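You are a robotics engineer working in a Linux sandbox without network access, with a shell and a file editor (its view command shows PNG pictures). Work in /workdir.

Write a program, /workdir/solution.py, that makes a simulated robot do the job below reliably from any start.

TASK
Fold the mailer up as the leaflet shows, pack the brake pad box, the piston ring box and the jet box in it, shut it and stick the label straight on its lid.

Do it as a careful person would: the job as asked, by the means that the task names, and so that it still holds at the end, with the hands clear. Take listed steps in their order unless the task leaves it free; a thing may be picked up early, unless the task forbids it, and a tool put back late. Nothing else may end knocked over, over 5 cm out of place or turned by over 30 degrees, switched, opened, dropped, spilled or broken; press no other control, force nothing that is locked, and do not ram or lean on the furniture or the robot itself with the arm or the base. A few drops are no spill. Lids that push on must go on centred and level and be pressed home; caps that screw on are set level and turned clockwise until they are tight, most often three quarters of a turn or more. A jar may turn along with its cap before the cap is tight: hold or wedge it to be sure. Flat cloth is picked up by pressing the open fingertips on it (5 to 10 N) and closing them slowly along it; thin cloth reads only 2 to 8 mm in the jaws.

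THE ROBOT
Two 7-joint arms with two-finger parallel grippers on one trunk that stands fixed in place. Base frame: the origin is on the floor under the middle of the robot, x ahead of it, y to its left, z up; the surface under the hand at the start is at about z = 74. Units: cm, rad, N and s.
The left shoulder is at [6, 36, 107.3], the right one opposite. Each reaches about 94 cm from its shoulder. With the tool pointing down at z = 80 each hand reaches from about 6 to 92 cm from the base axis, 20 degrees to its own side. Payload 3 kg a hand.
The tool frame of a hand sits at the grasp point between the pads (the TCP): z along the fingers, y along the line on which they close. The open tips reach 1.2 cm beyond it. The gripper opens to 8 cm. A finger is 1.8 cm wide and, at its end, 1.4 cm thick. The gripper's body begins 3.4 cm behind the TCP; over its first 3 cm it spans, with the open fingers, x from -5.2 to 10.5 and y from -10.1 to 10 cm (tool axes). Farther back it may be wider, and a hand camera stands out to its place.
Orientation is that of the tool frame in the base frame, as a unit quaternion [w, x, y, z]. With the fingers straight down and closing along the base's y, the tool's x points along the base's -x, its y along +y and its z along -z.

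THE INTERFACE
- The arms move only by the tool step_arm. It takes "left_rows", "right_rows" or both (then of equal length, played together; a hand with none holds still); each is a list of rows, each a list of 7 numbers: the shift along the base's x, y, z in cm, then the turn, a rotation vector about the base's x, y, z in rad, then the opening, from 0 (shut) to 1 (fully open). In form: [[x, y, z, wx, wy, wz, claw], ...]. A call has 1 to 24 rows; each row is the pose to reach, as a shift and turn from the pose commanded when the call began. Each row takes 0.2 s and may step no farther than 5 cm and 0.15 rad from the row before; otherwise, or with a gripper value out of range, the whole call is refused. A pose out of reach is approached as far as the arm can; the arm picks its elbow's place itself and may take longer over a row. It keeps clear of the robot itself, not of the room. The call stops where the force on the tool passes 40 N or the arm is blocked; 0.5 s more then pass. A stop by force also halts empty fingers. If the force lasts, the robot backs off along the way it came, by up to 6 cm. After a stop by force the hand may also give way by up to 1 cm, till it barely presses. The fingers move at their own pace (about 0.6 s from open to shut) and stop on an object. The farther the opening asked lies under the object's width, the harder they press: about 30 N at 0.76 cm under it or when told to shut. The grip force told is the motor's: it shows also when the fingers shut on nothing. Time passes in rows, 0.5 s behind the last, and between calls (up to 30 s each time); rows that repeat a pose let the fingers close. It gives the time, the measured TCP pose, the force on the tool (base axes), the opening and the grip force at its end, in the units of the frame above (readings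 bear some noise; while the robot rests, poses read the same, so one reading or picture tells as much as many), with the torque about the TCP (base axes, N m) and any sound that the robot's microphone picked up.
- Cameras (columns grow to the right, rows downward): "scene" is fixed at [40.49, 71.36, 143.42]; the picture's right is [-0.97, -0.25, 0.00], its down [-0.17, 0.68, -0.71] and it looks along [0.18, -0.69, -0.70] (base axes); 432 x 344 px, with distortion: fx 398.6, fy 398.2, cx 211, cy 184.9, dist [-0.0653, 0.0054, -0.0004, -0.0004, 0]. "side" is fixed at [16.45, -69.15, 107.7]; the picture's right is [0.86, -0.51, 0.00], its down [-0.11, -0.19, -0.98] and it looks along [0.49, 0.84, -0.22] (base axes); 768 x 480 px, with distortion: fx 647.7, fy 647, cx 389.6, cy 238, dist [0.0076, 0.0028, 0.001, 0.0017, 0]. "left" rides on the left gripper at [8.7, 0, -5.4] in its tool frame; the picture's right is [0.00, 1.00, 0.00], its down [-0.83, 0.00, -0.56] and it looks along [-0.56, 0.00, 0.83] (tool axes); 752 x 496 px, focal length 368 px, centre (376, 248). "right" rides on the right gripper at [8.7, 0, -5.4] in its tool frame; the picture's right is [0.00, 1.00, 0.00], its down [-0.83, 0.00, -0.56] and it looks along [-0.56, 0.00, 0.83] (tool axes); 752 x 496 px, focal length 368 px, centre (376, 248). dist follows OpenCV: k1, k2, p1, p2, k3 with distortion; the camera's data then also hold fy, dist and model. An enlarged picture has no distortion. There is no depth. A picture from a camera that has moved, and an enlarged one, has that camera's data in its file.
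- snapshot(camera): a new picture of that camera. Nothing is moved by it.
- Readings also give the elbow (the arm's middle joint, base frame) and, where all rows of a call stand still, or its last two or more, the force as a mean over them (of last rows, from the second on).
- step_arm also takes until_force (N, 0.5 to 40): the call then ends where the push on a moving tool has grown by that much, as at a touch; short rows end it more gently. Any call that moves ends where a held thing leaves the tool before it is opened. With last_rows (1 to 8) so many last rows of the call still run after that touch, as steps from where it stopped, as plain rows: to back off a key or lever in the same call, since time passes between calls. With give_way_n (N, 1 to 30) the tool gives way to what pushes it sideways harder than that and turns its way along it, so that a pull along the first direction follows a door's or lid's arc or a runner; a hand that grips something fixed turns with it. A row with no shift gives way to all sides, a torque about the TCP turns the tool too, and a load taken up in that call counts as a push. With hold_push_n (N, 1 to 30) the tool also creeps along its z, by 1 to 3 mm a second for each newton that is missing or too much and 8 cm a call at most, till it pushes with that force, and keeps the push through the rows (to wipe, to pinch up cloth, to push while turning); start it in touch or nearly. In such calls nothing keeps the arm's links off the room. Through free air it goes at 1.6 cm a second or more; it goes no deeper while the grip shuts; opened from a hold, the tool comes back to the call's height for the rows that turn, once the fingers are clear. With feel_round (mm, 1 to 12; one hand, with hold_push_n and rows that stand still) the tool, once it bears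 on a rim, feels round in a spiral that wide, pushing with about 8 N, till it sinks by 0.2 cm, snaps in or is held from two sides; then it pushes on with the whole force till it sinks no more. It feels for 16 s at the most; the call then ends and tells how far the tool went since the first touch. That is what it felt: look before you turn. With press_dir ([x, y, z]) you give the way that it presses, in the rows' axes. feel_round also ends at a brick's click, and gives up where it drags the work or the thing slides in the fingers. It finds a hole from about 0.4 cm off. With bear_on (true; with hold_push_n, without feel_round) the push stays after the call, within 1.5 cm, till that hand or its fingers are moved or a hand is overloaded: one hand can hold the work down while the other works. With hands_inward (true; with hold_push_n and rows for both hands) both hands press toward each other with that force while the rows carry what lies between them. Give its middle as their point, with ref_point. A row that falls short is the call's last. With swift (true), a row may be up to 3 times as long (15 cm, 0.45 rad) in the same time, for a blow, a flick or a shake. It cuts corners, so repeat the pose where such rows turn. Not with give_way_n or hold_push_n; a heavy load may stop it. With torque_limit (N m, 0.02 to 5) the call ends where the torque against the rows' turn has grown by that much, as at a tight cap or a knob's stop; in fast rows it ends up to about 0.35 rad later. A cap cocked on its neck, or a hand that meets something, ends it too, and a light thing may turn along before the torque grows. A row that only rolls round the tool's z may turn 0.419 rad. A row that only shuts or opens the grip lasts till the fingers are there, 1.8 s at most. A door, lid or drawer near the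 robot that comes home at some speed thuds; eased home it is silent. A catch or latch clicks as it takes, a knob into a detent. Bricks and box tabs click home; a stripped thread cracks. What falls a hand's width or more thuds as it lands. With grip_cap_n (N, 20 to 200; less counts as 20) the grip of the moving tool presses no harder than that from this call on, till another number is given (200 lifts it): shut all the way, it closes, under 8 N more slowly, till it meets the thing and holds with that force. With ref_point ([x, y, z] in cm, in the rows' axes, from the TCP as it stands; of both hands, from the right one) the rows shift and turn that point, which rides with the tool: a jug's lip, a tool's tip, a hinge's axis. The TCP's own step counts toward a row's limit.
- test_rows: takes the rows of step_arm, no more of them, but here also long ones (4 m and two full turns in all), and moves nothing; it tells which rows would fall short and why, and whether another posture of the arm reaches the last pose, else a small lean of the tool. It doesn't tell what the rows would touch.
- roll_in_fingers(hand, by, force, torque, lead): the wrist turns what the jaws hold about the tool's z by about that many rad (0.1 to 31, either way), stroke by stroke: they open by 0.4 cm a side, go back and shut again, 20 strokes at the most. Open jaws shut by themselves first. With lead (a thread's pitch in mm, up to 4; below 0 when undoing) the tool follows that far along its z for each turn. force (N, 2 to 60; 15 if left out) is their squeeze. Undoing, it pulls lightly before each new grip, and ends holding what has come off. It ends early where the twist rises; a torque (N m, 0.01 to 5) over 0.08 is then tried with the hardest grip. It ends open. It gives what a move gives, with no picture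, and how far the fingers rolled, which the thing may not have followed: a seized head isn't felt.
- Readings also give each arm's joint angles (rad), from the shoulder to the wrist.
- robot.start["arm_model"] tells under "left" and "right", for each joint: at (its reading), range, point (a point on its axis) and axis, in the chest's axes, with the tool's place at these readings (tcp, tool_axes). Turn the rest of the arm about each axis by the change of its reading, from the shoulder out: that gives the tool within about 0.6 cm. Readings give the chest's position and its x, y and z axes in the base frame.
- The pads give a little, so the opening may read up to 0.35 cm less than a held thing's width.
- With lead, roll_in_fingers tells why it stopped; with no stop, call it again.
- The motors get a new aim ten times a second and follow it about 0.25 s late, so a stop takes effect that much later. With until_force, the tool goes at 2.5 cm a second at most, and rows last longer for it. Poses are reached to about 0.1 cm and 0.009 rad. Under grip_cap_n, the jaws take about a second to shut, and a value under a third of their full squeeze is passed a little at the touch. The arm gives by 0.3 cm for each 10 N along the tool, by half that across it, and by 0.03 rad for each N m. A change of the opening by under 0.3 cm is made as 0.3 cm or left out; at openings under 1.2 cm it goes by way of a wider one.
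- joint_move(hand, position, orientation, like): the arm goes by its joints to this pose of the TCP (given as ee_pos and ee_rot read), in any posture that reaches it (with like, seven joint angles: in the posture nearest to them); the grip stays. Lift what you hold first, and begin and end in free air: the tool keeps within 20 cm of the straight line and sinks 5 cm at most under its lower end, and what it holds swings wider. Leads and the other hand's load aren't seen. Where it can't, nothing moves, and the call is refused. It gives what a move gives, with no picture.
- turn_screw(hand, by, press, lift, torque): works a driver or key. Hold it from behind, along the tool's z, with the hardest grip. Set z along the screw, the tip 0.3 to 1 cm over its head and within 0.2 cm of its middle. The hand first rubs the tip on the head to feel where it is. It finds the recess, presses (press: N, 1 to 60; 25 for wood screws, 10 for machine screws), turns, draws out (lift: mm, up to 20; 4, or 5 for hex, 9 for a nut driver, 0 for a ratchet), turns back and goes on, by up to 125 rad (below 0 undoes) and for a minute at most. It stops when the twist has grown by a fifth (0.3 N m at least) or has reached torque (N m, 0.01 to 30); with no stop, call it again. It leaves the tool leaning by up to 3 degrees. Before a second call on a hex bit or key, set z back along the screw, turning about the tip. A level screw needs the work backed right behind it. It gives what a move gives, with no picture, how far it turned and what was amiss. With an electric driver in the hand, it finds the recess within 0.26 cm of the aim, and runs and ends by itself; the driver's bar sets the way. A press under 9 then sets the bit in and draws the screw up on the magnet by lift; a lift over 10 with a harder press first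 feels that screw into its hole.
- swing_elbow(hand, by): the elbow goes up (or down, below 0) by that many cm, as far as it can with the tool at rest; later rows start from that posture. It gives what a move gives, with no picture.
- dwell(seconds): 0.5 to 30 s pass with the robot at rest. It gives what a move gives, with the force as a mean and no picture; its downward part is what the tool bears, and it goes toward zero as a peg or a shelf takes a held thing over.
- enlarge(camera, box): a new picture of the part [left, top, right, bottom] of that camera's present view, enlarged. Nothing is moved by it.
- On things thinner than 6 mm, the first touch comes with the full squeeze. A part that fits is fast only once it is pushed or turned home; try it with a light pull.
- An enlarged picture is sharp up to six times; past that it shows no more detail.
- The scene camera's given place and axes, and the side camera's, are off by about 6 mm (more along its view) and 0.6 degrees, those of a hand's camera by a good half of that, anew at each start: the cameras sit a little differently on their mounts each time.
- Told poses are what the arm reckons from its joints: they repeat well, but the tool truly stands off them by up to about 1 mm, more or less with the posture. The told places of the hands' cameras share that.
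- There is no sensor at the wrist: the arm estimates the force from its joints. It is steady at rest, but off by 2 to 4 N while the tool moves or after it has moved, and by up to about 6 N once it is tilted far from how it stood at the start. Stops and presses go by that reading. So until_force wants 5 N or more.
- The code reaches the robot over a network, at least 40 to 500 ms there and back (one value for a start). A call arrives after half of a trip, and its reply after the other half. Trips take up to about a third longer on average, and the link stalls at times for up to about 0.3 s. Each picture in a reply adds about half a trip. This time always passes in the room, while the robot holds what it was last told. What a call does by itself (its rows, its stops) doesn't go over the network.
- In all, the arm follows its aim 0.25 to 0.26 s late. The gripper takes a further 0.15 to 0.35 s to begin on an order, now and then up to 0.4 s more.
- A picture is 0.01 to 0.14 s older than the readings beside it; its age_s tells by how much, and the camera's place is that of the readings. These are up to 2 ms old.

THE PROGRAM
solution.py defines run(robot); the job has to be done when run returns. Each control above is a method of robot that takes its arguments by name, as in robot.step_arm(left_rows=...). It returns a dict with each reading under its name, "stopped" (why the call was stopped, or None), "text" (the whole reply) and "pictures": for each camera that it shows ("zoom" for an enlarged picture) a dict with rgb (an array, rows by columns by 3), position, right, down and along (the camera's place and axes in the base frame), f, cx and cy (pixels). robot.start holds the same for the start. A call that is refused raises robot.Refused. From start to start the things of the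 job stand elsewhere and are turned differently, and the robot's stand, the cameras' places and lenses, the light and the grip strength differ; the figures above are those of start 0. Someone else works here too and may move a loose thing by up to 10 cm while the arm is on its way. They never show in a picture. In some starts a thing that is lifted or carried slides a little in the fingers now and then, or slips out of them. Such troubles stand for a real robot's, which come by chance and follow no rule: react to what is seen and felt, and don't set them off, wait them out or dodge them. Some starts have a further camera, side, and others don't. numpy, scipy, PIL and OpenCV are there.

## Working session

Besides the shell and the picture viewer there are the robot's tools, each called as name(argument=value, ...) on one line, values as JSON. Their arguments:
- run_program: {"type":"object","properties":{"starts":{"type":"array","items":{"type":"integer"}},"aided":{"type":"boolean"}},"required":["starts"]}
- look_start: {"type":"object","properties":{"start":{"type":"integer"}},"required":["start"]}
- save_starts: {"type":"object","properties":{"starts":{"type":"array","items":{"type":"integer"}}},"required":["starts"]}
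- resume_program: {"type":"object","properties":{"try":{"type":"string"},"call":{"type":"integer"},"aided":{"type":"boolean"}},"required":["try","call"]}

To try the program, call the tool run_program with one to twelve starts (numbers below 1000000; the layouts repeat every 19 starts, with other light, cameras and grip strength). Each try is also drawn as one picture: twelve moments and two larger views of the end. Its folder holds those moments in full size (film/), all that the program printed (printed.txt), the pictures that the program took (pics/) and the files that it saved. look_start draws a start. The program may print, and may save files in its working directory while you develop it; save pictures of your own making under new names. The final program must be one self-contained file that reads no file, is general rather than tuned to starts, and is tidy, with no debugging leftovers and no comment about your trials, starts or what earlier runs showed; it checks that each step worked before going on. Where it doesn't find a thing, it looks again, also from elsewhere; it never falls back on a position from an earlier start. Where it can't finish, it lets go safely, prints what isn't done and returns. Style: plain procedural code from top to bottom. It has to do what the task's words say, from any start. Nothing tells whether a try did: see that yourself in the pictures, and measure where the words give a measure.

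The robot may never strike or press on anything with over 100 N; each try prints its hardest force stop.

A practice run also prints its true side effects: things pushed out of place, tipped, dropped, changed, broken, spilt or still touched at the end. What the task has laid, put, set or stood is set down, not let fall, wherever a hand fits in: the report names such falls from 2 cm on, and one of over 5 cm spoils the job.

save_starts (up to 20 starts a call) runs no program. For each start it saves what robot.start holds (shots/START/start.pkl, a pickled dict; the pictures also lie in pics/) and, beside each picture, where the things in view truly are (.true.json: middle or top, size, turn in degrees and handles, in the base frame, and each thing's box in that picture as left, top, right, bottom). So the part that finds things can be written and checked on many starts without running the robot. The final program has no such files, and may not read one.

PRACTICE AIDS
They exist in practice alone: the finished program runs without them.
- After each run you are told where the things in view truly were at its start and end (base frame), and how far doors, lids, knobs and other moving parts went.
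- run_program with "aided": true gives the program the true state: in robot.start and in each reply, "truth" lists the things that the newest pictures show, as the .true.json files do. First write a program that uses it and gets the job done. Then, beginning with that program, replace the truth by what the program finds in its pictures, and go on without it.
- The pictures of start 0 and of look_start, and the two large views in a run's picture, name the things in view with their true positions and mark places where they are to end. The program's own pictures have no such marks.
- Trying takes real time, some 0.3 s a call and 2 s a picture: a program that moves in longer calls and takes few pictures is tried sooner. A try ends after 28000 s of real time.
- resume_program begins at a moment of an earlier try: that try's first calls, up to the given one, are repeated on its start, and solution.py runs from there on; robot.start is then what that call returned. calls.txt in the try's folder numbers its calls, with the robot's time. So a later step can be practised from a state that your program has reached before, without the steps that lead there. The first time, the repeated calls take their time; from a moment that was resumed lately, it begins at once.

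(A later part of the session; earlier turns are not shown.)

```bash
cd /workdir; cat src/a_geom.py; cat src/d_fold.py
```

```text
"""Fold a mailer from its flat blank, pack three boxes, shut it and label it."""
import re

import cv2
import numpy as np
from scipy.optimize import least_squares
from scipy.signal import fftconvolve
from scipy.spatial.transform import Rotation

LEFT, RIGHT = 1, -1
NAME = {LEFT: "left", RIGHT: "right"}
X, Y, Z = np.eye(3)
CARD = 0.3
TIP = 1.2
FINGER = 1.4
SHOULDER = np.array((6.0, 36.0))


# ---------------------------------------------------------------- geometry

def vec(*values):
    return np.array(values, float)


def unit(v):
    return np.asarray(v, float) / np.linalg.norm(v)


def sin(degrees):
    return np.sin(np.radians(degrees))


def cos(degrees):
    return np.cos(np.radians(degrees))


def wrap(degrees, period=360):
    return (degrees + period / 2) % period - period / 2


def pose(place=(0, 0, 0), rotation=np.eye(3)):
    frame = np.eye(4)
    frame[:3, :3], frame[:3, 3] = rotation, place
    return frame


def shift(x, y, z):
    return pose((x, y, z))


def turn(axis, degrees, point=(0, 0, 0)):
    """A turn about the axis through a point."""
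    rotation = cv2.Rodrigues(unit(axis) * np.radians(degrees))[0]
    return pose(point - rotation @ point, rotation)


def upright(x, y, z, yaw):
    return shift(x, y, z) @ turn(Z, yaw)


def yaw_of(frame):
    return np.degrees(np.arctan2(frame[1, 0], frame[0, 0]))


def inverse(frame):
    return pose(-frame[:3, :3].T @ frame[:3, 3], frame[:3, :3].T)


def apply(frame, points):
    return np.asarray(points, float) @ frame[:3, :3].T + frame[:3, 3]


def tool(place, fingers, camera):
    """A hand pose from the way its fingers point and the side its camera is on."""
    z = unit(fingers)
    x = unit(camera - z * (z @ camera))
    return pose(place, np.stack([x, np.cross(z, x), z], 1))


def difference(a, b):
    """The shift and the rotation vector that lead from pose a to pose b."""
    return b[:3, 3] - a[:3, 3], Rotation.from_matrix(b[:3, :3] @ a[:3, :3].T).as_rotvec()


def attitude(frame):
    """A hand's swing from straight down and its roll from having the camera toward the robot."""
    axis = np.cross(-Z, frame[:3, 2])
    swing = axis / (np.linalg.norm(axis) + 1e-9) * np.arccos(np.clip(-frame[2, 2], -1, 1))
    camera = cv2.Rodrigues(swing)[0].T @ frame[:3, 0]
    return vec(*swing[:2], np.arctan2(camera[1], -camera[0]))


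def between(a, b, share):
    """A pose on the way from one hand pose to another; the wrist never rolls through its dead zone."""
    x, y, roll = attitude(a) + share * (attitude(b) - attitude(a))
    rotation = cv2.Rodrigues(vec(x, y, 0))[0] @ tool(Z, -Z, vec(-np.cos(roll), np.sin(roll), 0))[:3, :3]
    return pose(a[:3, 3] + share * (b[:3, 3] - a[:3, 3]), rotation)


# ---------------------------------------------------------------- the mailer
# Its frame lies on the table under the middle of the base: x runs toward the
# lid, y to the left. Each panel has a parent, a point on its crease, the way it
# leads off from that crease, and its cut edges on the flat blank.

HALF_DEPTH, HALF_WIDTH = 6.13, 9.85
WALL, WALL_TOP, INNER_WALL = 7.07, 0.69, 6.84
EAR_Y, WING_Y = 9.5, 8.67
LID_X, FLAP_X = 13.24, 25.23


def make_panels():
    panels = {"base": (None, None, None, [])}

    def add(name, parent, crease, way, *edges):
        panels[name] = (parent, vec(*crease, CARD / 2), vec(*way, 0), [np.array(e, float) for e in edges])

    add("front", "base", (-HALF_DEPTH, 0), (-1, 0), [(-13.2, 9.5), (-13.2, 1.1)], [(-13.2, -1.1), (-13.2, -9.5)])
    add("back", "base", (HALF_DEPTH, 0), (1, 0))
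    add("lid", "back", (LID_X, 0), (1, 0))
    corner = [(FLAP_X, 8.2), (29.7, 8.2), (30.7, 7.93), (31.43, 7.2), (31.7, 6.2)]
    add("flap", "lid", (FLAP_X, 0), (1, 0), [(x, -y) for x, y in corner] + corner[::-1])
    ear = [(13.05, 9.5), (12.87, 12.6), (11.5, 15.2), (6.8, 15.2)]
    wing = [(24.6, WING_Y), (22.42, 14.83), (18.5, 14.83), (16.4, 13.3), (14.8, 11.8), (13.98, 10.5), (13.58, 9.2)]
    for side in (LEFT, RIGHT):
        def line(points, end=1):
            return [(end * x, side * y) for x, y in points][::side * end]

        add(("front ear", side), "front", (0, side * EAR_Y), (0, side), line(ear, -1))
        add(("back ear", side), "back", (0, side * EAR_Y), (0, side), line(ear))
        add(("wing", side), "lid", (0, side * WING_Y), (0, side), line(wing))
        outer = [(6.28, 15.2), (6.28, 16.92)]
        add(("outer", side), "base", (0, side * HALF_WIDTH), (0, side), line(outer), line(outer, -1))
        add(("top", side), ("outer", side), (0, side * 16.92), (0, side))
        add(("inner", side), ("top", side), (0, side * 17.61), (0, side),
            line([(5.9, 17.61), (5.6, 24.45), (4.6, 24.45)]), line([(1.9, 24.45), (-1.9, 24.45)]),
            line([(5.9, 17.61), (5.6, 24.45), (4.6, 24.45)], -1))
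    return panels


PANELS = make_panels()


def panel_pose(name, folds):
    """Where a panel lies when the creases stand at the given angles."""
    parent, crease, way, _ = PANELS[name]
    if parent is None:
        return np.eye(4)
    above = panel_pose(parent, folds)
    return above @ turn(np.cross(way, Z), folds[name], crease) if folds.get(name) else above


def edge_points(lines, height, spacing=0.5):
    """Points along lines that run anticlockwise round a shape, and their directions."""
    points, ways = [], []
    for line in lines:
        for a, b in zip(line[:-1], line[1:]):
            length = np.linalg.norm(b - a)
            count = max(1, int(length / spacing))
            points += [(*(a + (b - a) * (i + 0.5) / count), height) for i in range(count)]
            ways += [(*((b - a) / length), 0)] * count
    return np.array(points), np.array(ways)


BLANK_OUTLINE = edge_points([line for panel in PANELS.values() for line in panel[3]], CARD)


def side_outline(*sides):
    return edge_points([line for part in ("outer", "inner") for side in sides for line in PANELS[part, side][3]], CARD)


# ---------------------------------------------------------------- finding the blank

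TABLE = 74.0
job = {}


def survey():
    """Look over the table from three pairs of places, find the blank and calibrate the cameras on it."""
    for ahead, aside in ((0, 0), (-8, 0), (6, 8), (6, -8)):
        views = []
        for place, fingers, camera in (((48, 21, 44), (sin(12), 0, -cos(12)), (-1, 0, 0)),
                                       ((44, 17, 32), -Z, Y), ((55, 19, 34), -Z, (1, 0.4, 0))):
            go({hand: (tool(vec(*place) * (1, hand, 1) + (ahead, aside, TABLE), vec(*fingers), vec(*camera) * (1, hand, 1)), 8)
                for hand in (LEFT, RIGHT)})
            views += [look(LEFT), look(RIGHT)]
        frame, _ = search_outline(views[2:], BLANK_OUTLINE, TABLE, ((0, 110), (-60, 60)), 0.4, range(-44, 45, 2))
        job["box"], share = calibrate(views, frame)
        job["edge"], contrast = find_table_edge(views, job["box"])
        note("survey", pic=False, share=share, contrast=contrast, edge=job["edge"][0, 3])
        go({hand: tool((44, 24 * hand, TABLE + 30), -Z, hand * Y) for hand in (LEFT, RIGHT)})
        if share > 0.55:
            return
    raise Failed("the blank was not found")


def locate_label():
    """Find the label on its feeder from high up, and make sure of it from close above."""
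    level, edge = TABLE + FEEDER_TOP, job["edge"][0, 3]
    for x, y in ((20, -26), (20, -40), (8, -30), (30, -18)):
        go({RIGHT: (tool((edge + x, job["box"][1, 3] + y, TABLE + 40), -Z, -X), 8)})
        frame, _ = find_label(look(RIGHT), level, ((edge + 8, edge + 48), (-62, job["box"][1, 3])))
        go({RIGHT: frame @ tool((-4, 0, 18), -Z, -X)})
        job["label"], share = find_label(look(RIGHT), level, [(middle - 14, middle + 14) for middle in frame[:2, 3]])
        note("label", pic=False, xy=job["label"][:2, 3], yaw=yaw_of(job["label"]), share=share)
        if share > 0.75:
            return
    raise Failed("the label was not found")


def within_reach(hand, place):
    """Whether a hand that points down at this place is far enough from its shoulder for the elbow to bend so far."""
    return np.linalg.norm(place[:2] - SHOULDER * (1, hand)) > 27


def feeder_in(frame):
    """Points that cover the label and its feeder from above, in this frame."""
    parts = (((-1.85, -6, 0), (9.95, 6, 0)), ((-4.25, -3, 0), (0, 3, 0)))
    return apply(inverse(frame), np.vstack([filled(job["label"], *part) for part in parts]))


def flipping_place():
    """Where to flip the base: so far forward that the tuck flap is within reach and the side wall clears the feeder."""
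    askew = max(0, yaw_of(inverse(job["edge"]) @ job["box"]))
    for pull in np.arange(0, 20, 0.5):
        place = job["box"] @ shift(-pull, 0, 0) @ turn(Z, -askew, vec(28, 0, 0))
        crease = apply(place, (HALF_DEPTH, 0, 0))[0]
        x, y, _ = feeder_in(place).T
        if crease < job["edge"][0, 3] + 5 or crease < 45 and np.all((x > 16.5) | (y < -26.5)):
            break
    return place


def folding_places(middle):
    """Where to fold the front ears, and where the rest: at the table's edge, with room in front of the feeder."""
    at_edge = job["edge"] @ shift(HALF_DEPTH + 1.2, apply(inverse(job["edge"]), middle)[1], 0)
    for job["aside"] in np.arange(0, 8.6, 0.5):
        place = at_edge @ shift(0, job["aside"], 0)
        x, y, _ = feeder_in(place).T
        roomy = np.hypot((x - 16.7).clip(0), (np.abs(y + 19) - 8).clip(0)).min() > 1.8
        if roomy and within_reach(RIGHT, apply(place, (-8, -13.7, 0))):
            break
    for first in [place] + [at_edge @ shift(inward, 0, 0) for inward in np.arange(0, 9, 0.5)]:
        if all(within_reach(hand, apply(first, (-8, 13.7 * hand, 0))) for hand in (LEFT, RIGHT)):
            break
    return first, place


def in_box(frame):
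    return job["box"] @ frame


def leave(hand, way):
    """Draw a hand off what it pressed on, and take up its measured place again."""
    pins.pop(hand, None)
    go({hand: shift(*way) @ aim[hand]})
    aim[hand] = measured(hand)


def press_down(hand, target, push):
    """Come down on a place until the fingers touch, and stay there with this push."""
    go({hand: shift(0, 0, 0.9) @ target})
    aim[hand] = measured(hand)
    if move({hand: shift(0, 0, -0.6) @ target}, step=0.15, until_force=5):
        raise Failed("the fingers touched nothing")
    pins[hand] = push
    bear_down(hand)


def pinch(hand, layers, what):
    """Shut a hand on so many layers of card."""
    set_jaws(hand, 0, grip_cap_n=200)
    note("pinch " + what)
    if not -0.2 < opening(hand) - layers * CARD < 0.4:
        raise Failed(f"the fingers missed {what}")


def overhang(point):
    return -apply(inverse(job["edge"]) @ job["box"], point)[0]


def view_pose(hand):
    return in_box(tool((0, 19.5 * hand, 27), -Z, hand * Y))


def refind_blank(hand):
    """Look at the flat blank again and take up its true place; how far that is from where it was thought to lie."""
    before, view = job["box"], look(hand)
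    job["box"], share = fit_flat([view], before, BLANK_OUTLINE)
    if share < 0.5:
        window = [(middle - 48, middle + 48) for middle in before[:2, 3]]
        frame, _ = search_outline([view], BLANK_OUTLINE, TABLE, window, 0.4, range(-44, 45, 2))
        job["box"], share = max((job["box"], share), fit_flat([view], frame, BLANK_OUTLINE), key=lambda fit: fit[1])
    note("blank", pic=False, share=share)
    return np.linalg.norm(job["box"][:3, 3] - before[:3, 3])


def refind_side(hand):
    """Take up the blank's true place from the outline of the side wall that still lies flat under this hand."""
    go({hand: (view_pose(hand), 8)})
    view, outline = look(hand), side_outline(hand)
    frame, share = fit_flat([view], job["box"], outline)
    if share < 0.6:
        window = [(middle - 42, middle + 42) for middle in job["box"][:2, 3]]
        frame, _ = search_outline([view], outline, TABLE, window, 0.3, yaw_of(job["box"]) + np.arange(-20, 21, 2))
        frame, share = fit_flat([view], frame, outline)
    if share < 0.6:
        raise Failed("the blank was lost from sight")
    job["box"] = frame
    note("side", pic=False, share=share)


def drag_spot(hand, lean):
    """The hand on the side wall; leaning back, it leaves the front wall to the other."""
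    nearer = max(0, hand * yaw_of(inverse(job["edge"]) @ job["box"]))
    return in_box(tool((-2.5 + 0.12 * lean + 0.2 * nearer, 12.0 * hand, CARD + 1.3), (-sin(lean), 0, -cos(lean)), -X))


def drag_blank(pin, lean):
    """Press on the blank and pull it forward until its front wall stands out over the table's edge."""
    for _ in range(3):
        go({pin: shift(0, 0, 3) @ drag_spot(pin, lean), -pin: view_pose(-pin)})
        if refind_blank(-pin) < 0.8:
            break
    press_down(pin, drag_spot(pin, lean), 14)
    for _ in range(8):
        refind_blank(-pin)
        missing = 2.3 - overhang((-13.2, -7.5 * pin, 0))
        if missing < 0.3:
            return
        way = -min(missing, 4) * job["edge"][:3, 0]
        go({pin: shift(*(1.15 * way)) @ aim[pin]}, step=0.6, **pushing(pin))
        job["box"] = shift(*(0.9 * way)) @ job["box"]
    raise Failed("the blank did not slide to the table's edge")


def drag_to_edge():
    """Bring the blank to the table's edge; one hand stays on it, and the one at its nearer corner will lift it."""
    first = LEFT if yaw_of(inverse(job["edge"]) @ job["box"]) > 0 else RIGHT
    if not within_reach(first, vec(job["edge"][0, 3] - 2, job["box"][1, 3] + 7.2 * first)):
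        first = -first
    job["first"], pin = first, -first
    go({pin: shift(0, 0, 22) @ drag_spot(pin, 0), first: view_pose(first)})
    drag_blank(pin, 0)
    leave(pin, (0, 0, 3))
    drag_blank(pin, 28)
    pins[pin] = 28
    bear_down(pin)


def front_grip(hand, depth=3.0, gap=0.0, tilt=0.0):
    """The hand on the flat front wall, in the blank's frame; tilt lifts it off that plane about the wall's edge."""
    edge = vec(-13.2, 7.2 * hand, CARD / 2)
    grip = turn(Z, -10 * hand, edge) @ tool(edge + (depth - TIP) * X + gap * Z, X, hand * Y)
    return turn(Y, tilt, edge) @ grip


def take_front_wall():
    """Hook one finger under the front wall's edge, swing the wall up between the fingers and pinch it."""
    hand = job["first"]

    def fork(angle, depth, width, pitch=70):
        frame = panel_pose("front", {"front": angle}) @ front_grip(hand, depth, width / 2 - CARD / 2, pitch - angle)
        return in_box(frame), width

    def back(frame, up):
        return shift(*(up * Z - 1.4 * job["box"][:3, 0])) @ frame

    under = fork(0, 2.1, 8)[0]
    go({hand: [back(fork(0, 2.1, 8, 90)[0], 10), back(under, 3.5)]})
    go({hand: [back(under, 0), under]}, step=1.0)
    go({hand: [fork(a, 2.1 + max(0, a - 35) / 25, 8) for a in range(0, 56, 5)]}, step=1.0)
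    go({hand: [fork(55, 2.9, w) for w in (7, 6, 5, 4, 3, 2, 2)] + [fork(a, 3.0, 2) for a in (60, 65, 70)]}, step=1.0)
    go({hand: [(in_box(panel_pose("front", {"front": 70}) @ front_grip(hand)), 1.3)] * 2})
    pinch(hand, 1, "the front wall")
    go({hand: [in_box(panel_pose("front", {"front": a}) @ front_grip(hand)) for a in range(75, 91, 5)]})


def flipped(hand, angle, lean):
    """The hand on the front wall while the base stands on the back crease at this angle."""
    hinge = vec(HALF_DEPTH, 0, CARD / 2 + 0.15 * min(1, angle / 30))
    return in_box(turn(Y, angle, hinge) @ panel_pose("front", {"front": lean - angle}) @ front_grip(hand))


def flap_pin(hand):
    return tool((28.3, 5.7 * hand, CARD + TIP + 0.3), (-sin(12), 0, -cos(12)), (-1, -0.6 * hand, 0))


def crease_back_wall():
    """Hold the tuck flap down and swing the base over by its front wall, so that the back wall stays raised."""
    hand = job["first"]
    pin = -hand
    leave(pin, (2, 0, 9))
    go({pin: (in_box(tool((6, 22 * pin, 22), -Z, -X)), 0)})
    go({hand: flipped(hand, 10, 90)})
    first, job["place"] = folding_places(job["box"][:3, 3])
    job["box"] = flipping_place()
    go({hand: flipped(hand, 10, 90)}, step=1.5, spin=0.06)
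    spot = in_box(flap_pin(pin))
    go({pin: [in_box(tool((22, 13 * pin, 17), -Z, -X)), shift(0, 0, 7) @ spot]})
    press_down(pin, spot, 12)
    go({hand: [flipped(hand, a, 90 + a / 14) for a in range(16, 137, 8)]})
    note("flipped")
    wait(20)
    go({hand: [flipped(hand, a, 90 + a / 14) for a in range(130, 79, -10)]})
    leave(pin, (0, 0, 2))
    go({pin: [shift(0, 0, 8) @ spot, in_box(tool((24, 15 * pin, 16), -Z, -X)), in_box(tool((10, 32 * pin, 25), -Z, -X))]})
    go({hand: [flipped(hand, a, 90 + a / 14) for a in range(72, 7, -8)]})
    job["box"] = first
    go({hand: flipped(hand, 8, 90)}, step=1.5, spin=0.06)
    go({hand: flipped(hand, 1, 90)}, step=0.4)
    pin_side_wall(pin)
    let_go = shift(*(-1.8 * job["box"][:3, 0])) @ aim[hand]
    go({hand: [(None, 4), (None, 8), (None, 8), let_go, shift(0, 0, 6) @ let_go]}, step=1.5)
    refind_side(hand)
    if pin == LEFT:
        change_pin(RIGHT)


def pin_side_wall(hand):
    spot = in_box(tool((0.7, 19.6 * hand, CARD + TIP), -Z, hand * Y))
    travel(hand, shift(0, 0, 14) @ spot, 7)
    raise_elbow(hand)
    go({hand: shift(0, 0, 3) @ spot})
    press_down(hand, spot, 22)


def front_push(hand, angle):
    """The hand, shut and upright, against the front wall's edge or, once that has passed the top, on its face."""
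    folded = panel_pose("front", {"front": angle})
    tip = apply(folded, (-HALF_DEPTH - WALL, 0, 0)) - 1.77 * Z if angle < 90 else apply(folded, (-HALF_DEPTH - 5.3, 0, 0))
    aside = next((y for y in (5.5, 2.5, 0) if within_reach(hand, apply(job["box"], (-14.6, y * hand, 0)))), -3)
    return in_box(tool(tip + (-0.9, aside * hand, TIP), -Z, -X))


def set_front_wall(hand):
    before = shift(*(-1.5 * job["box"][:3, 0])) @ front_push(hand, 32)
    travel(hand, shift(0, 0, 14) @ before, 0)
    go({hand: before})
    go({hand: [front_push(hand, a) for a in range(32, 141, 6)]}, step=1.0)
    go({hand: [front_push(hand, a) for a in range(142, 159, 2)]}, step=0.3, slack=2.5)
    wait(28)
    go({hand: [front_push(hand, a) for a in range(155, 69, -5)]}, step=0.8)
    leave(hand, (0, 0, 6))
    note("set", pic=False)


def ear_fork(hand, angle):
    """The hand astride the front ear from above, with the ear at this angle; the wrist can't follow it below 30 degrees."""
    crease = vec(-HALF_DEPTH - 0.2, EAR_Y * hand, 0)
    fork = tool(crease + (0, 4.0 * hand, 3.3 + TIP), -Z, -hand * Y) @ turn(Z, hand * max(0, 30 - angle))
    return in_box(turn(Z, -hand * angle, crease) @ fork)


def front_ear_way(hand):
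    """Poses and jaw widths that lead one finger round the front ear's crease while the other backs the wall."""
    way = []
    for angle in range(30, 161, 10):
        x = -HALF_DEPTH + 3.8 * sin(angle) - 0.15 * cos(angle) - 2.0 * np.clip((100 - angle) / 50, 0, 1)
        y = EAR_Y + 3.8 * cos(angle) + 0.15 * sin(angle) + 0.9
        backing = -HALF_DEPTH - 0.15 - 1.3 * np.clip((150 - angle) / 30, 0, 1)
        width = max(3.0 if angle < 130 else 1.3, x - backing)
        way.append((tool((x - width / 2, y * hand, 3.3 + TIP), -Z, hand * Y), width))
    return way + [(tool((-HALF_DEPTH + 0.15, 6.8 * hand, 3.3 + TIP), -Z, hand * Y), 1.3)]


def fold_front_ear(hand):
    astride = shift(*(-0.9 * job["box"][:3, 0])) @ ear_fork(hand, 0)
    travel(hand, shift(0, 0, 9) @ astride, 7)
    go({hand: astride})
    go({hand: [(ear_fork(hand, 0), 1.3)] * 3 + [(ear_fork(hand, 10), 1.0)]})
    go({hand: [ear_fork(hand, a) for a in range(10, 141, 10)]})
    wait(3)
    go({hand: [ear_fork(hand, a) for a in range(130, 79, -10)]})
    go({hand: shift(0, 0, 5.5) @ aim[hand]})
    way = [(in_box(p), width) for p, width in front_ear_way(hand)]
    go({hand: [(shift(0, 0, 5.5) @ way[0][0], way[0][1]), way[0]]})
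    go({hand: way[:8]}, step=0.6)
    go({hand: way[8:]}, step=0.3)
    pinch(hand, 2, "a front ear")
    wait(2)


def release_front_ear(hand):
    go({hand: [(in_box(p), width) for p, width in front_ear_way(hand)[-1:-10:-1]]}, step=0.4)
    go({hand: shift(*(2 * hand * job["box"][:3, 1])) @ aim[hand]})
    leave(hand, (0, 0, 9))
    note("ear set")


def from_side(hand, x, y, pitch=24):
    """A hand that comes in from its side as low as it can, with the middle between its fingertips over this place."""
    height = CARD + 0.45 + 5.17 * cos(pitch) - 5.7 * sin(pitch)
    return tool((x, y * hand, height), (0, -hand * cos(pitch), -sin(pitch)), Z) @ shift(0, 0, -TIP)


def back_ear_way(hand):
    entry = ((6.3, 16.4, 1.6, 7), (6.3, 14.2, 1.6, 7), (4.6, 14.2, 1.6, 7), (4.3, 14.2, 0, 7), (4.0, 14.2, 0, 6))
    way = [(shift(0, 0, up) @ from_side(hand, x, y, 36), width) for x, y, up, width in entry]
    for angle in range(0, 126, 5):
        width = np.interp(angle, (0, 60, 85, 105), (5.2, 3.5, 3.0, 0))
        x = HALF_DEPTH - 4.2 * sin(angle) + 0.15 * cos(angle) - FINGER * np.clip((angle - 75) / 40, 0, 1)
        y = EAR_Y + 4.2 * cos(angle) + 0.15 * sin(angle) + 0.5
        way.append((from_side(hand, x - width / 2, y, np.interp(angle, (45, 100), (36, 24))), width))
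    return way


def back_hold(hand):
    return from_side(hand, HALF_DEPTH - 0.15, 7.4)


def back_squeeze_way(hand):
    wide, middle = 5.5, 6.6
    astride = from_side(hand, middle, 7.4)
    entry = [shift(0, 0, 1.6) @ from_side(hand, middle, y, 36) for y in (15.5, 11.5)] + [astride]
    return [(in_box(frame), wide) for frame in entry] + [
        (in_box(between(astride, back_hold(hand), k / 8)), wide + (1.3 - wide) * k / 8) for k in range(1, 9)]


def fold_back_ear(hand):
    way = [(in_box(p), width) for p, width in back_ear_way(hand)]
    above = shift(*(4 * hand * job["box"][:3, 1] + 14 * Z)) @ way[0][0]
    go({hand: [(in_box(tool((1, 24 * hand, 18), -Z, hand * Y)), 7), above, shift(0, 0, 3) @ way[0][0]]})
    go({hand: way[:2]}, step=1.0)
    go({hand: way[2:]}, step=0.6)
    wait(3)
    way = back_squeeze_way(hand)
    go({hand: [in_box(from_side(hand, 2, 11)), in_box(shift(0, 0, 1.6) @ from_side(hand, 2, 15.5, 36))] + way[:1] * 3}, step=1.0)
    go({hand: way[1:]}, step=0.6)
    pinch(hand, 2, "a back ear")


def release_back_wall(hand):
    way = back_squeeze_way(hand)[::-1]
    go({hand: way}, step=0.8)
    go({hand: shift(*(4 * hand * job["box"][:3, 1] + 14 * Z)) @ aim[hand]})
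    aim[hand] = measured(hand)
    note("released")


def slide_mailer(hand, place):
    """Slide the mailer to a place with the hand that holds it."""
    go({hand: place @ inverse(job["box"]) @ aim[hand]}, step=0.8)
    job["box"] = place


def change_pin(hand):
    """Hold the blank down with this hand and free the other."""
    pin_side_wall(hand)
    leave(-hand, (0, 0, 14))
    refind_side(-hand)


def fold_front_ears():
    set_front_wall(LEFT)
    fold_front_ear(LEFT)
    release_front_ear(LEFT)
    change_pin(LEFT)
    fold_front_ear(RIGHT)
    if np.linalg.norm(job["place"][:2, 3] - job["box"][:2, 3]) > 0.6:
        leave(LEFT, (0, 0, 3))
        slide_mailer(RIGHT, job["place"])
        pin_side_wall(LEFT)
    release_front_ear(RIGHT)
    refind_side(RIGHT)


def fold_back_ears():
    fold_back_ear(RIGHT)
    release_back_wall(RIGHT)
    go({RIGHT: in_box(tool((1, -24, 18), -Z, -Y))})
    change_pin(RIGHT)
    fold_back_ear(LEFT)
    leave(RIGHT, (0, 0, 14))


def side_point(hand, outer, roll, along, inner):
    """A point on the outside of a side wall, measured from its top, with the outer wall and the roll at these angles."""
    first = np.interp(roll, (0, 100, 180), (0, 68, 90))
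    folds = {("outer", hand): outer, ("top", hand): first, ("inner", hand): roll - first}
    if inner:
        return apply(panel_pose(("inner", hand), folds), (0, (17.61 + along) * hand, 0))
    return apply(panel_pose(("outer", hand), folds), (0, (16.92 - along) * hand, 0))


def leaning(hand, lean, tip, width, inner=False):
    """A hand that leans out to its side with its jaws across the side wall.

    tip is the end of the outer finger's pad, or with inner the far edge of the inner fingertip.
    """
    across = width / 2 + FINGER if inner else -width / 2
    return in_box(tool(tip - 0.3 * X, (0, -hand * sin(lean), -cos(lean)), -X) @ shift(0, hand * across, -TIP)), width


def raise_side_wall(hand):
    """Tip the box with the other hand, get a finger under the side wall, stand it up and begin the roll."""
    refind_side(hand)
    level = aim[-hand]
    tipped = in_box(turn(X, 6 * hand, vec(0, -14.7 * hand, 0))) @ inverse(job["box"]) @ level
    under = leaning(hand, 45, vec(0, 22.9 * hand, 1.7), 8)[0]
    outside = shift(*(2.5 * hand * job["box"][:3, 1])) @ under
    go({hand: [shift(0, 0, 14) @ outside, shift(0, 0, 3) @ outside]})
    go({-hand: tipped}, spin=0.03)
    go({hand: [outside, under]}, step=0.8)
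    way = []
    for outer in range(12, 91, 6):
        sunk = np.interp(outer, (12, 40, 90), (2.0, 2.8, 3.3))
        edge = side_point(hand, outer, outer / 9, 6.84, True)
        slant = min(45, 90 - outer * 10 / 9)
        way.append(leaning(hand, 45, edge - sunk * vec(0, hand * sin(slant), cos(slant)), 8))
    go({hand: way[:1], -hand: level}, step=0.5, spin=0.03)
    go({hand: way[1:]}, step=0.8)
    bend = [leaning(hand, 45, side_point(hand, 90, roll, 3.3, True), 8) for roll in range(15, 41, 5)]
    go({hand: bend}, step=0.4)
    wait(8)
    go({hand: bend[::-1] + way[:4:-1]})
    clear = aim[hand] @ shift(0, 0, -5)
    go({hand: [clear] + [(clear @ shift(0, 4 * hand, 0), 0)] * 4})


def roll_pose(hand, roll):
    """The hand with one fingertip on the outer wall and one on the inner."""
    low = side_point(hand, 90, roll, np.interp(roll, (60, 100, 170), (1.2, 2.8, 3.5)), False)
    high = side_point(hand, 90, roll, np.interp(roll, (60, 100, 170), (2.2, 3.0, 3.5)), True)
    span = high - low
    return leaning(hand, np.degrees(np.arctan2(span[2], -hand * span[1])), low, np.linalg.norm(span))


def roll_side_wall(hand):
    def push(outer, roll, width):
        return leaning(hand, 45, side_point(hand, outer, roll, 3.5, True), width, inner=True)

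    go({hand: push(32, 20, 0)})
    go({hand: [push(outer, 20, 0) for outer in range(35, 91, 5)] + [push(90, roll, 0) for roll in (26, 32, 38)]}, step=0.6)
    go({hand: [push(90, 38, width) for width in (1.5, 1.5, 2, 2.5, 3, 3.5, 4, 4.5, 4.5, 4.5)]})
    note("opened", pic=False)
    go({hand: [roll_pose(hand, roll) for roll in range(60, 141, 5)]}, step=0.4, spin=0.05)
    note("140")
    lock_side_wall(hand)


def astride_wall(hand, lean, reach):
    """The hand astride a rolled wall, its inner fingertip this far inside the wall's outer face."""
    off = 2.4 * sin(max(0, -lean))
    return leaning(hand, lean, vec(0.3, (HALF_WIDTH + CARD / 2 + off) * hand, 3.4), reach + off)


def rock_wall(hand):
    """Close on the wall with the inner finger rising, so that the tabs ride over the base, then rock them down."""
    closing = ((-10, 2.9), (-10, 2.4), (-7.7, 1.9), (-5, 1.5), (0, 0.9))
    go({hand: [astride_wall(hand, *stop) for stop in closing for _ in range(3)]}, step=0.3, spin=0.04)
    tab("closed", hand)
    grip = inverse(job["box"]) @ aim[hand]
    inward = shift(0, 0, -0.35) @ turn(X, 13 * hand, vec(0, (HALF_WIDTH + CARD / 2) * hand, 4.6))
    go({hand: in_box(inward @ grip)}, step=0.3, spin=0.03)
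    tab("inward", hand)


def lock_side_wall(hand):
    """Work the tabs into their slots and press the wall home with the palm, which then sinks lower than before."""
    go({hand: astride_wall(hand, 5, 3.2)}, step=0.3, spin=0.04)
    state["sounds"] = ""
    for attempt in range(5):
        rock_wall(hand)
        if attempt or "click" in state["sounds"]:
            over = astride_wall(hand, 0, 1.0)[0]
            go({hand: [(None, 1.8)] * 3 + [over]}, spin=0.05)
            move({hand: shift(0, 0, -1.4) @ over}, step=0.1, until_force=18)
            depth = measured(hand)[2, 3] - TIP - job["box"][2, 3]
            tab("pressed %.2f" % depth, hand)
            go({hand: over})
            if depth < 2.87:
                return
    raise Failed("a side wall did not lock")


def let_go_of_wall(hand):
    go({hand: [(None, 1.5), (None, 3.5), (None, 3.5)]})
    go({hand: shift(0, 0, 9) @ aim[hand]})
    aim[hand] = measured(hand)
    note("off", clicks=state["sounds"].count("click"))


def hold_front_wall(hand):
    grip = in_box(tool((-HALF_DEPTH - 0.1, 7.0 * hand, 5.4), -Z, hand * Y))
    travel(hand, shift(0, 0, 8) @ grip, 6)
    go({hand: shift(0, 0, 3.5) @ grip})
    go({hand: grip}, step=0.6)
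    go({hand: [(None, 1.3)] * 3})
    pinch(hand, 1, "the front wall")


def let_go_of_front_wall(hand):
    go({hand: [(None, 1.5), (None, 4), (None, 4)]})
    go({hand: [shift(0, 0, 9) @ aim[hand], park(hand)], -hand: park(-hand)})


def slide_back():
    slide_mailer(RIGHT, job["box"] @ shift(0, -job["aside"], 0))
```

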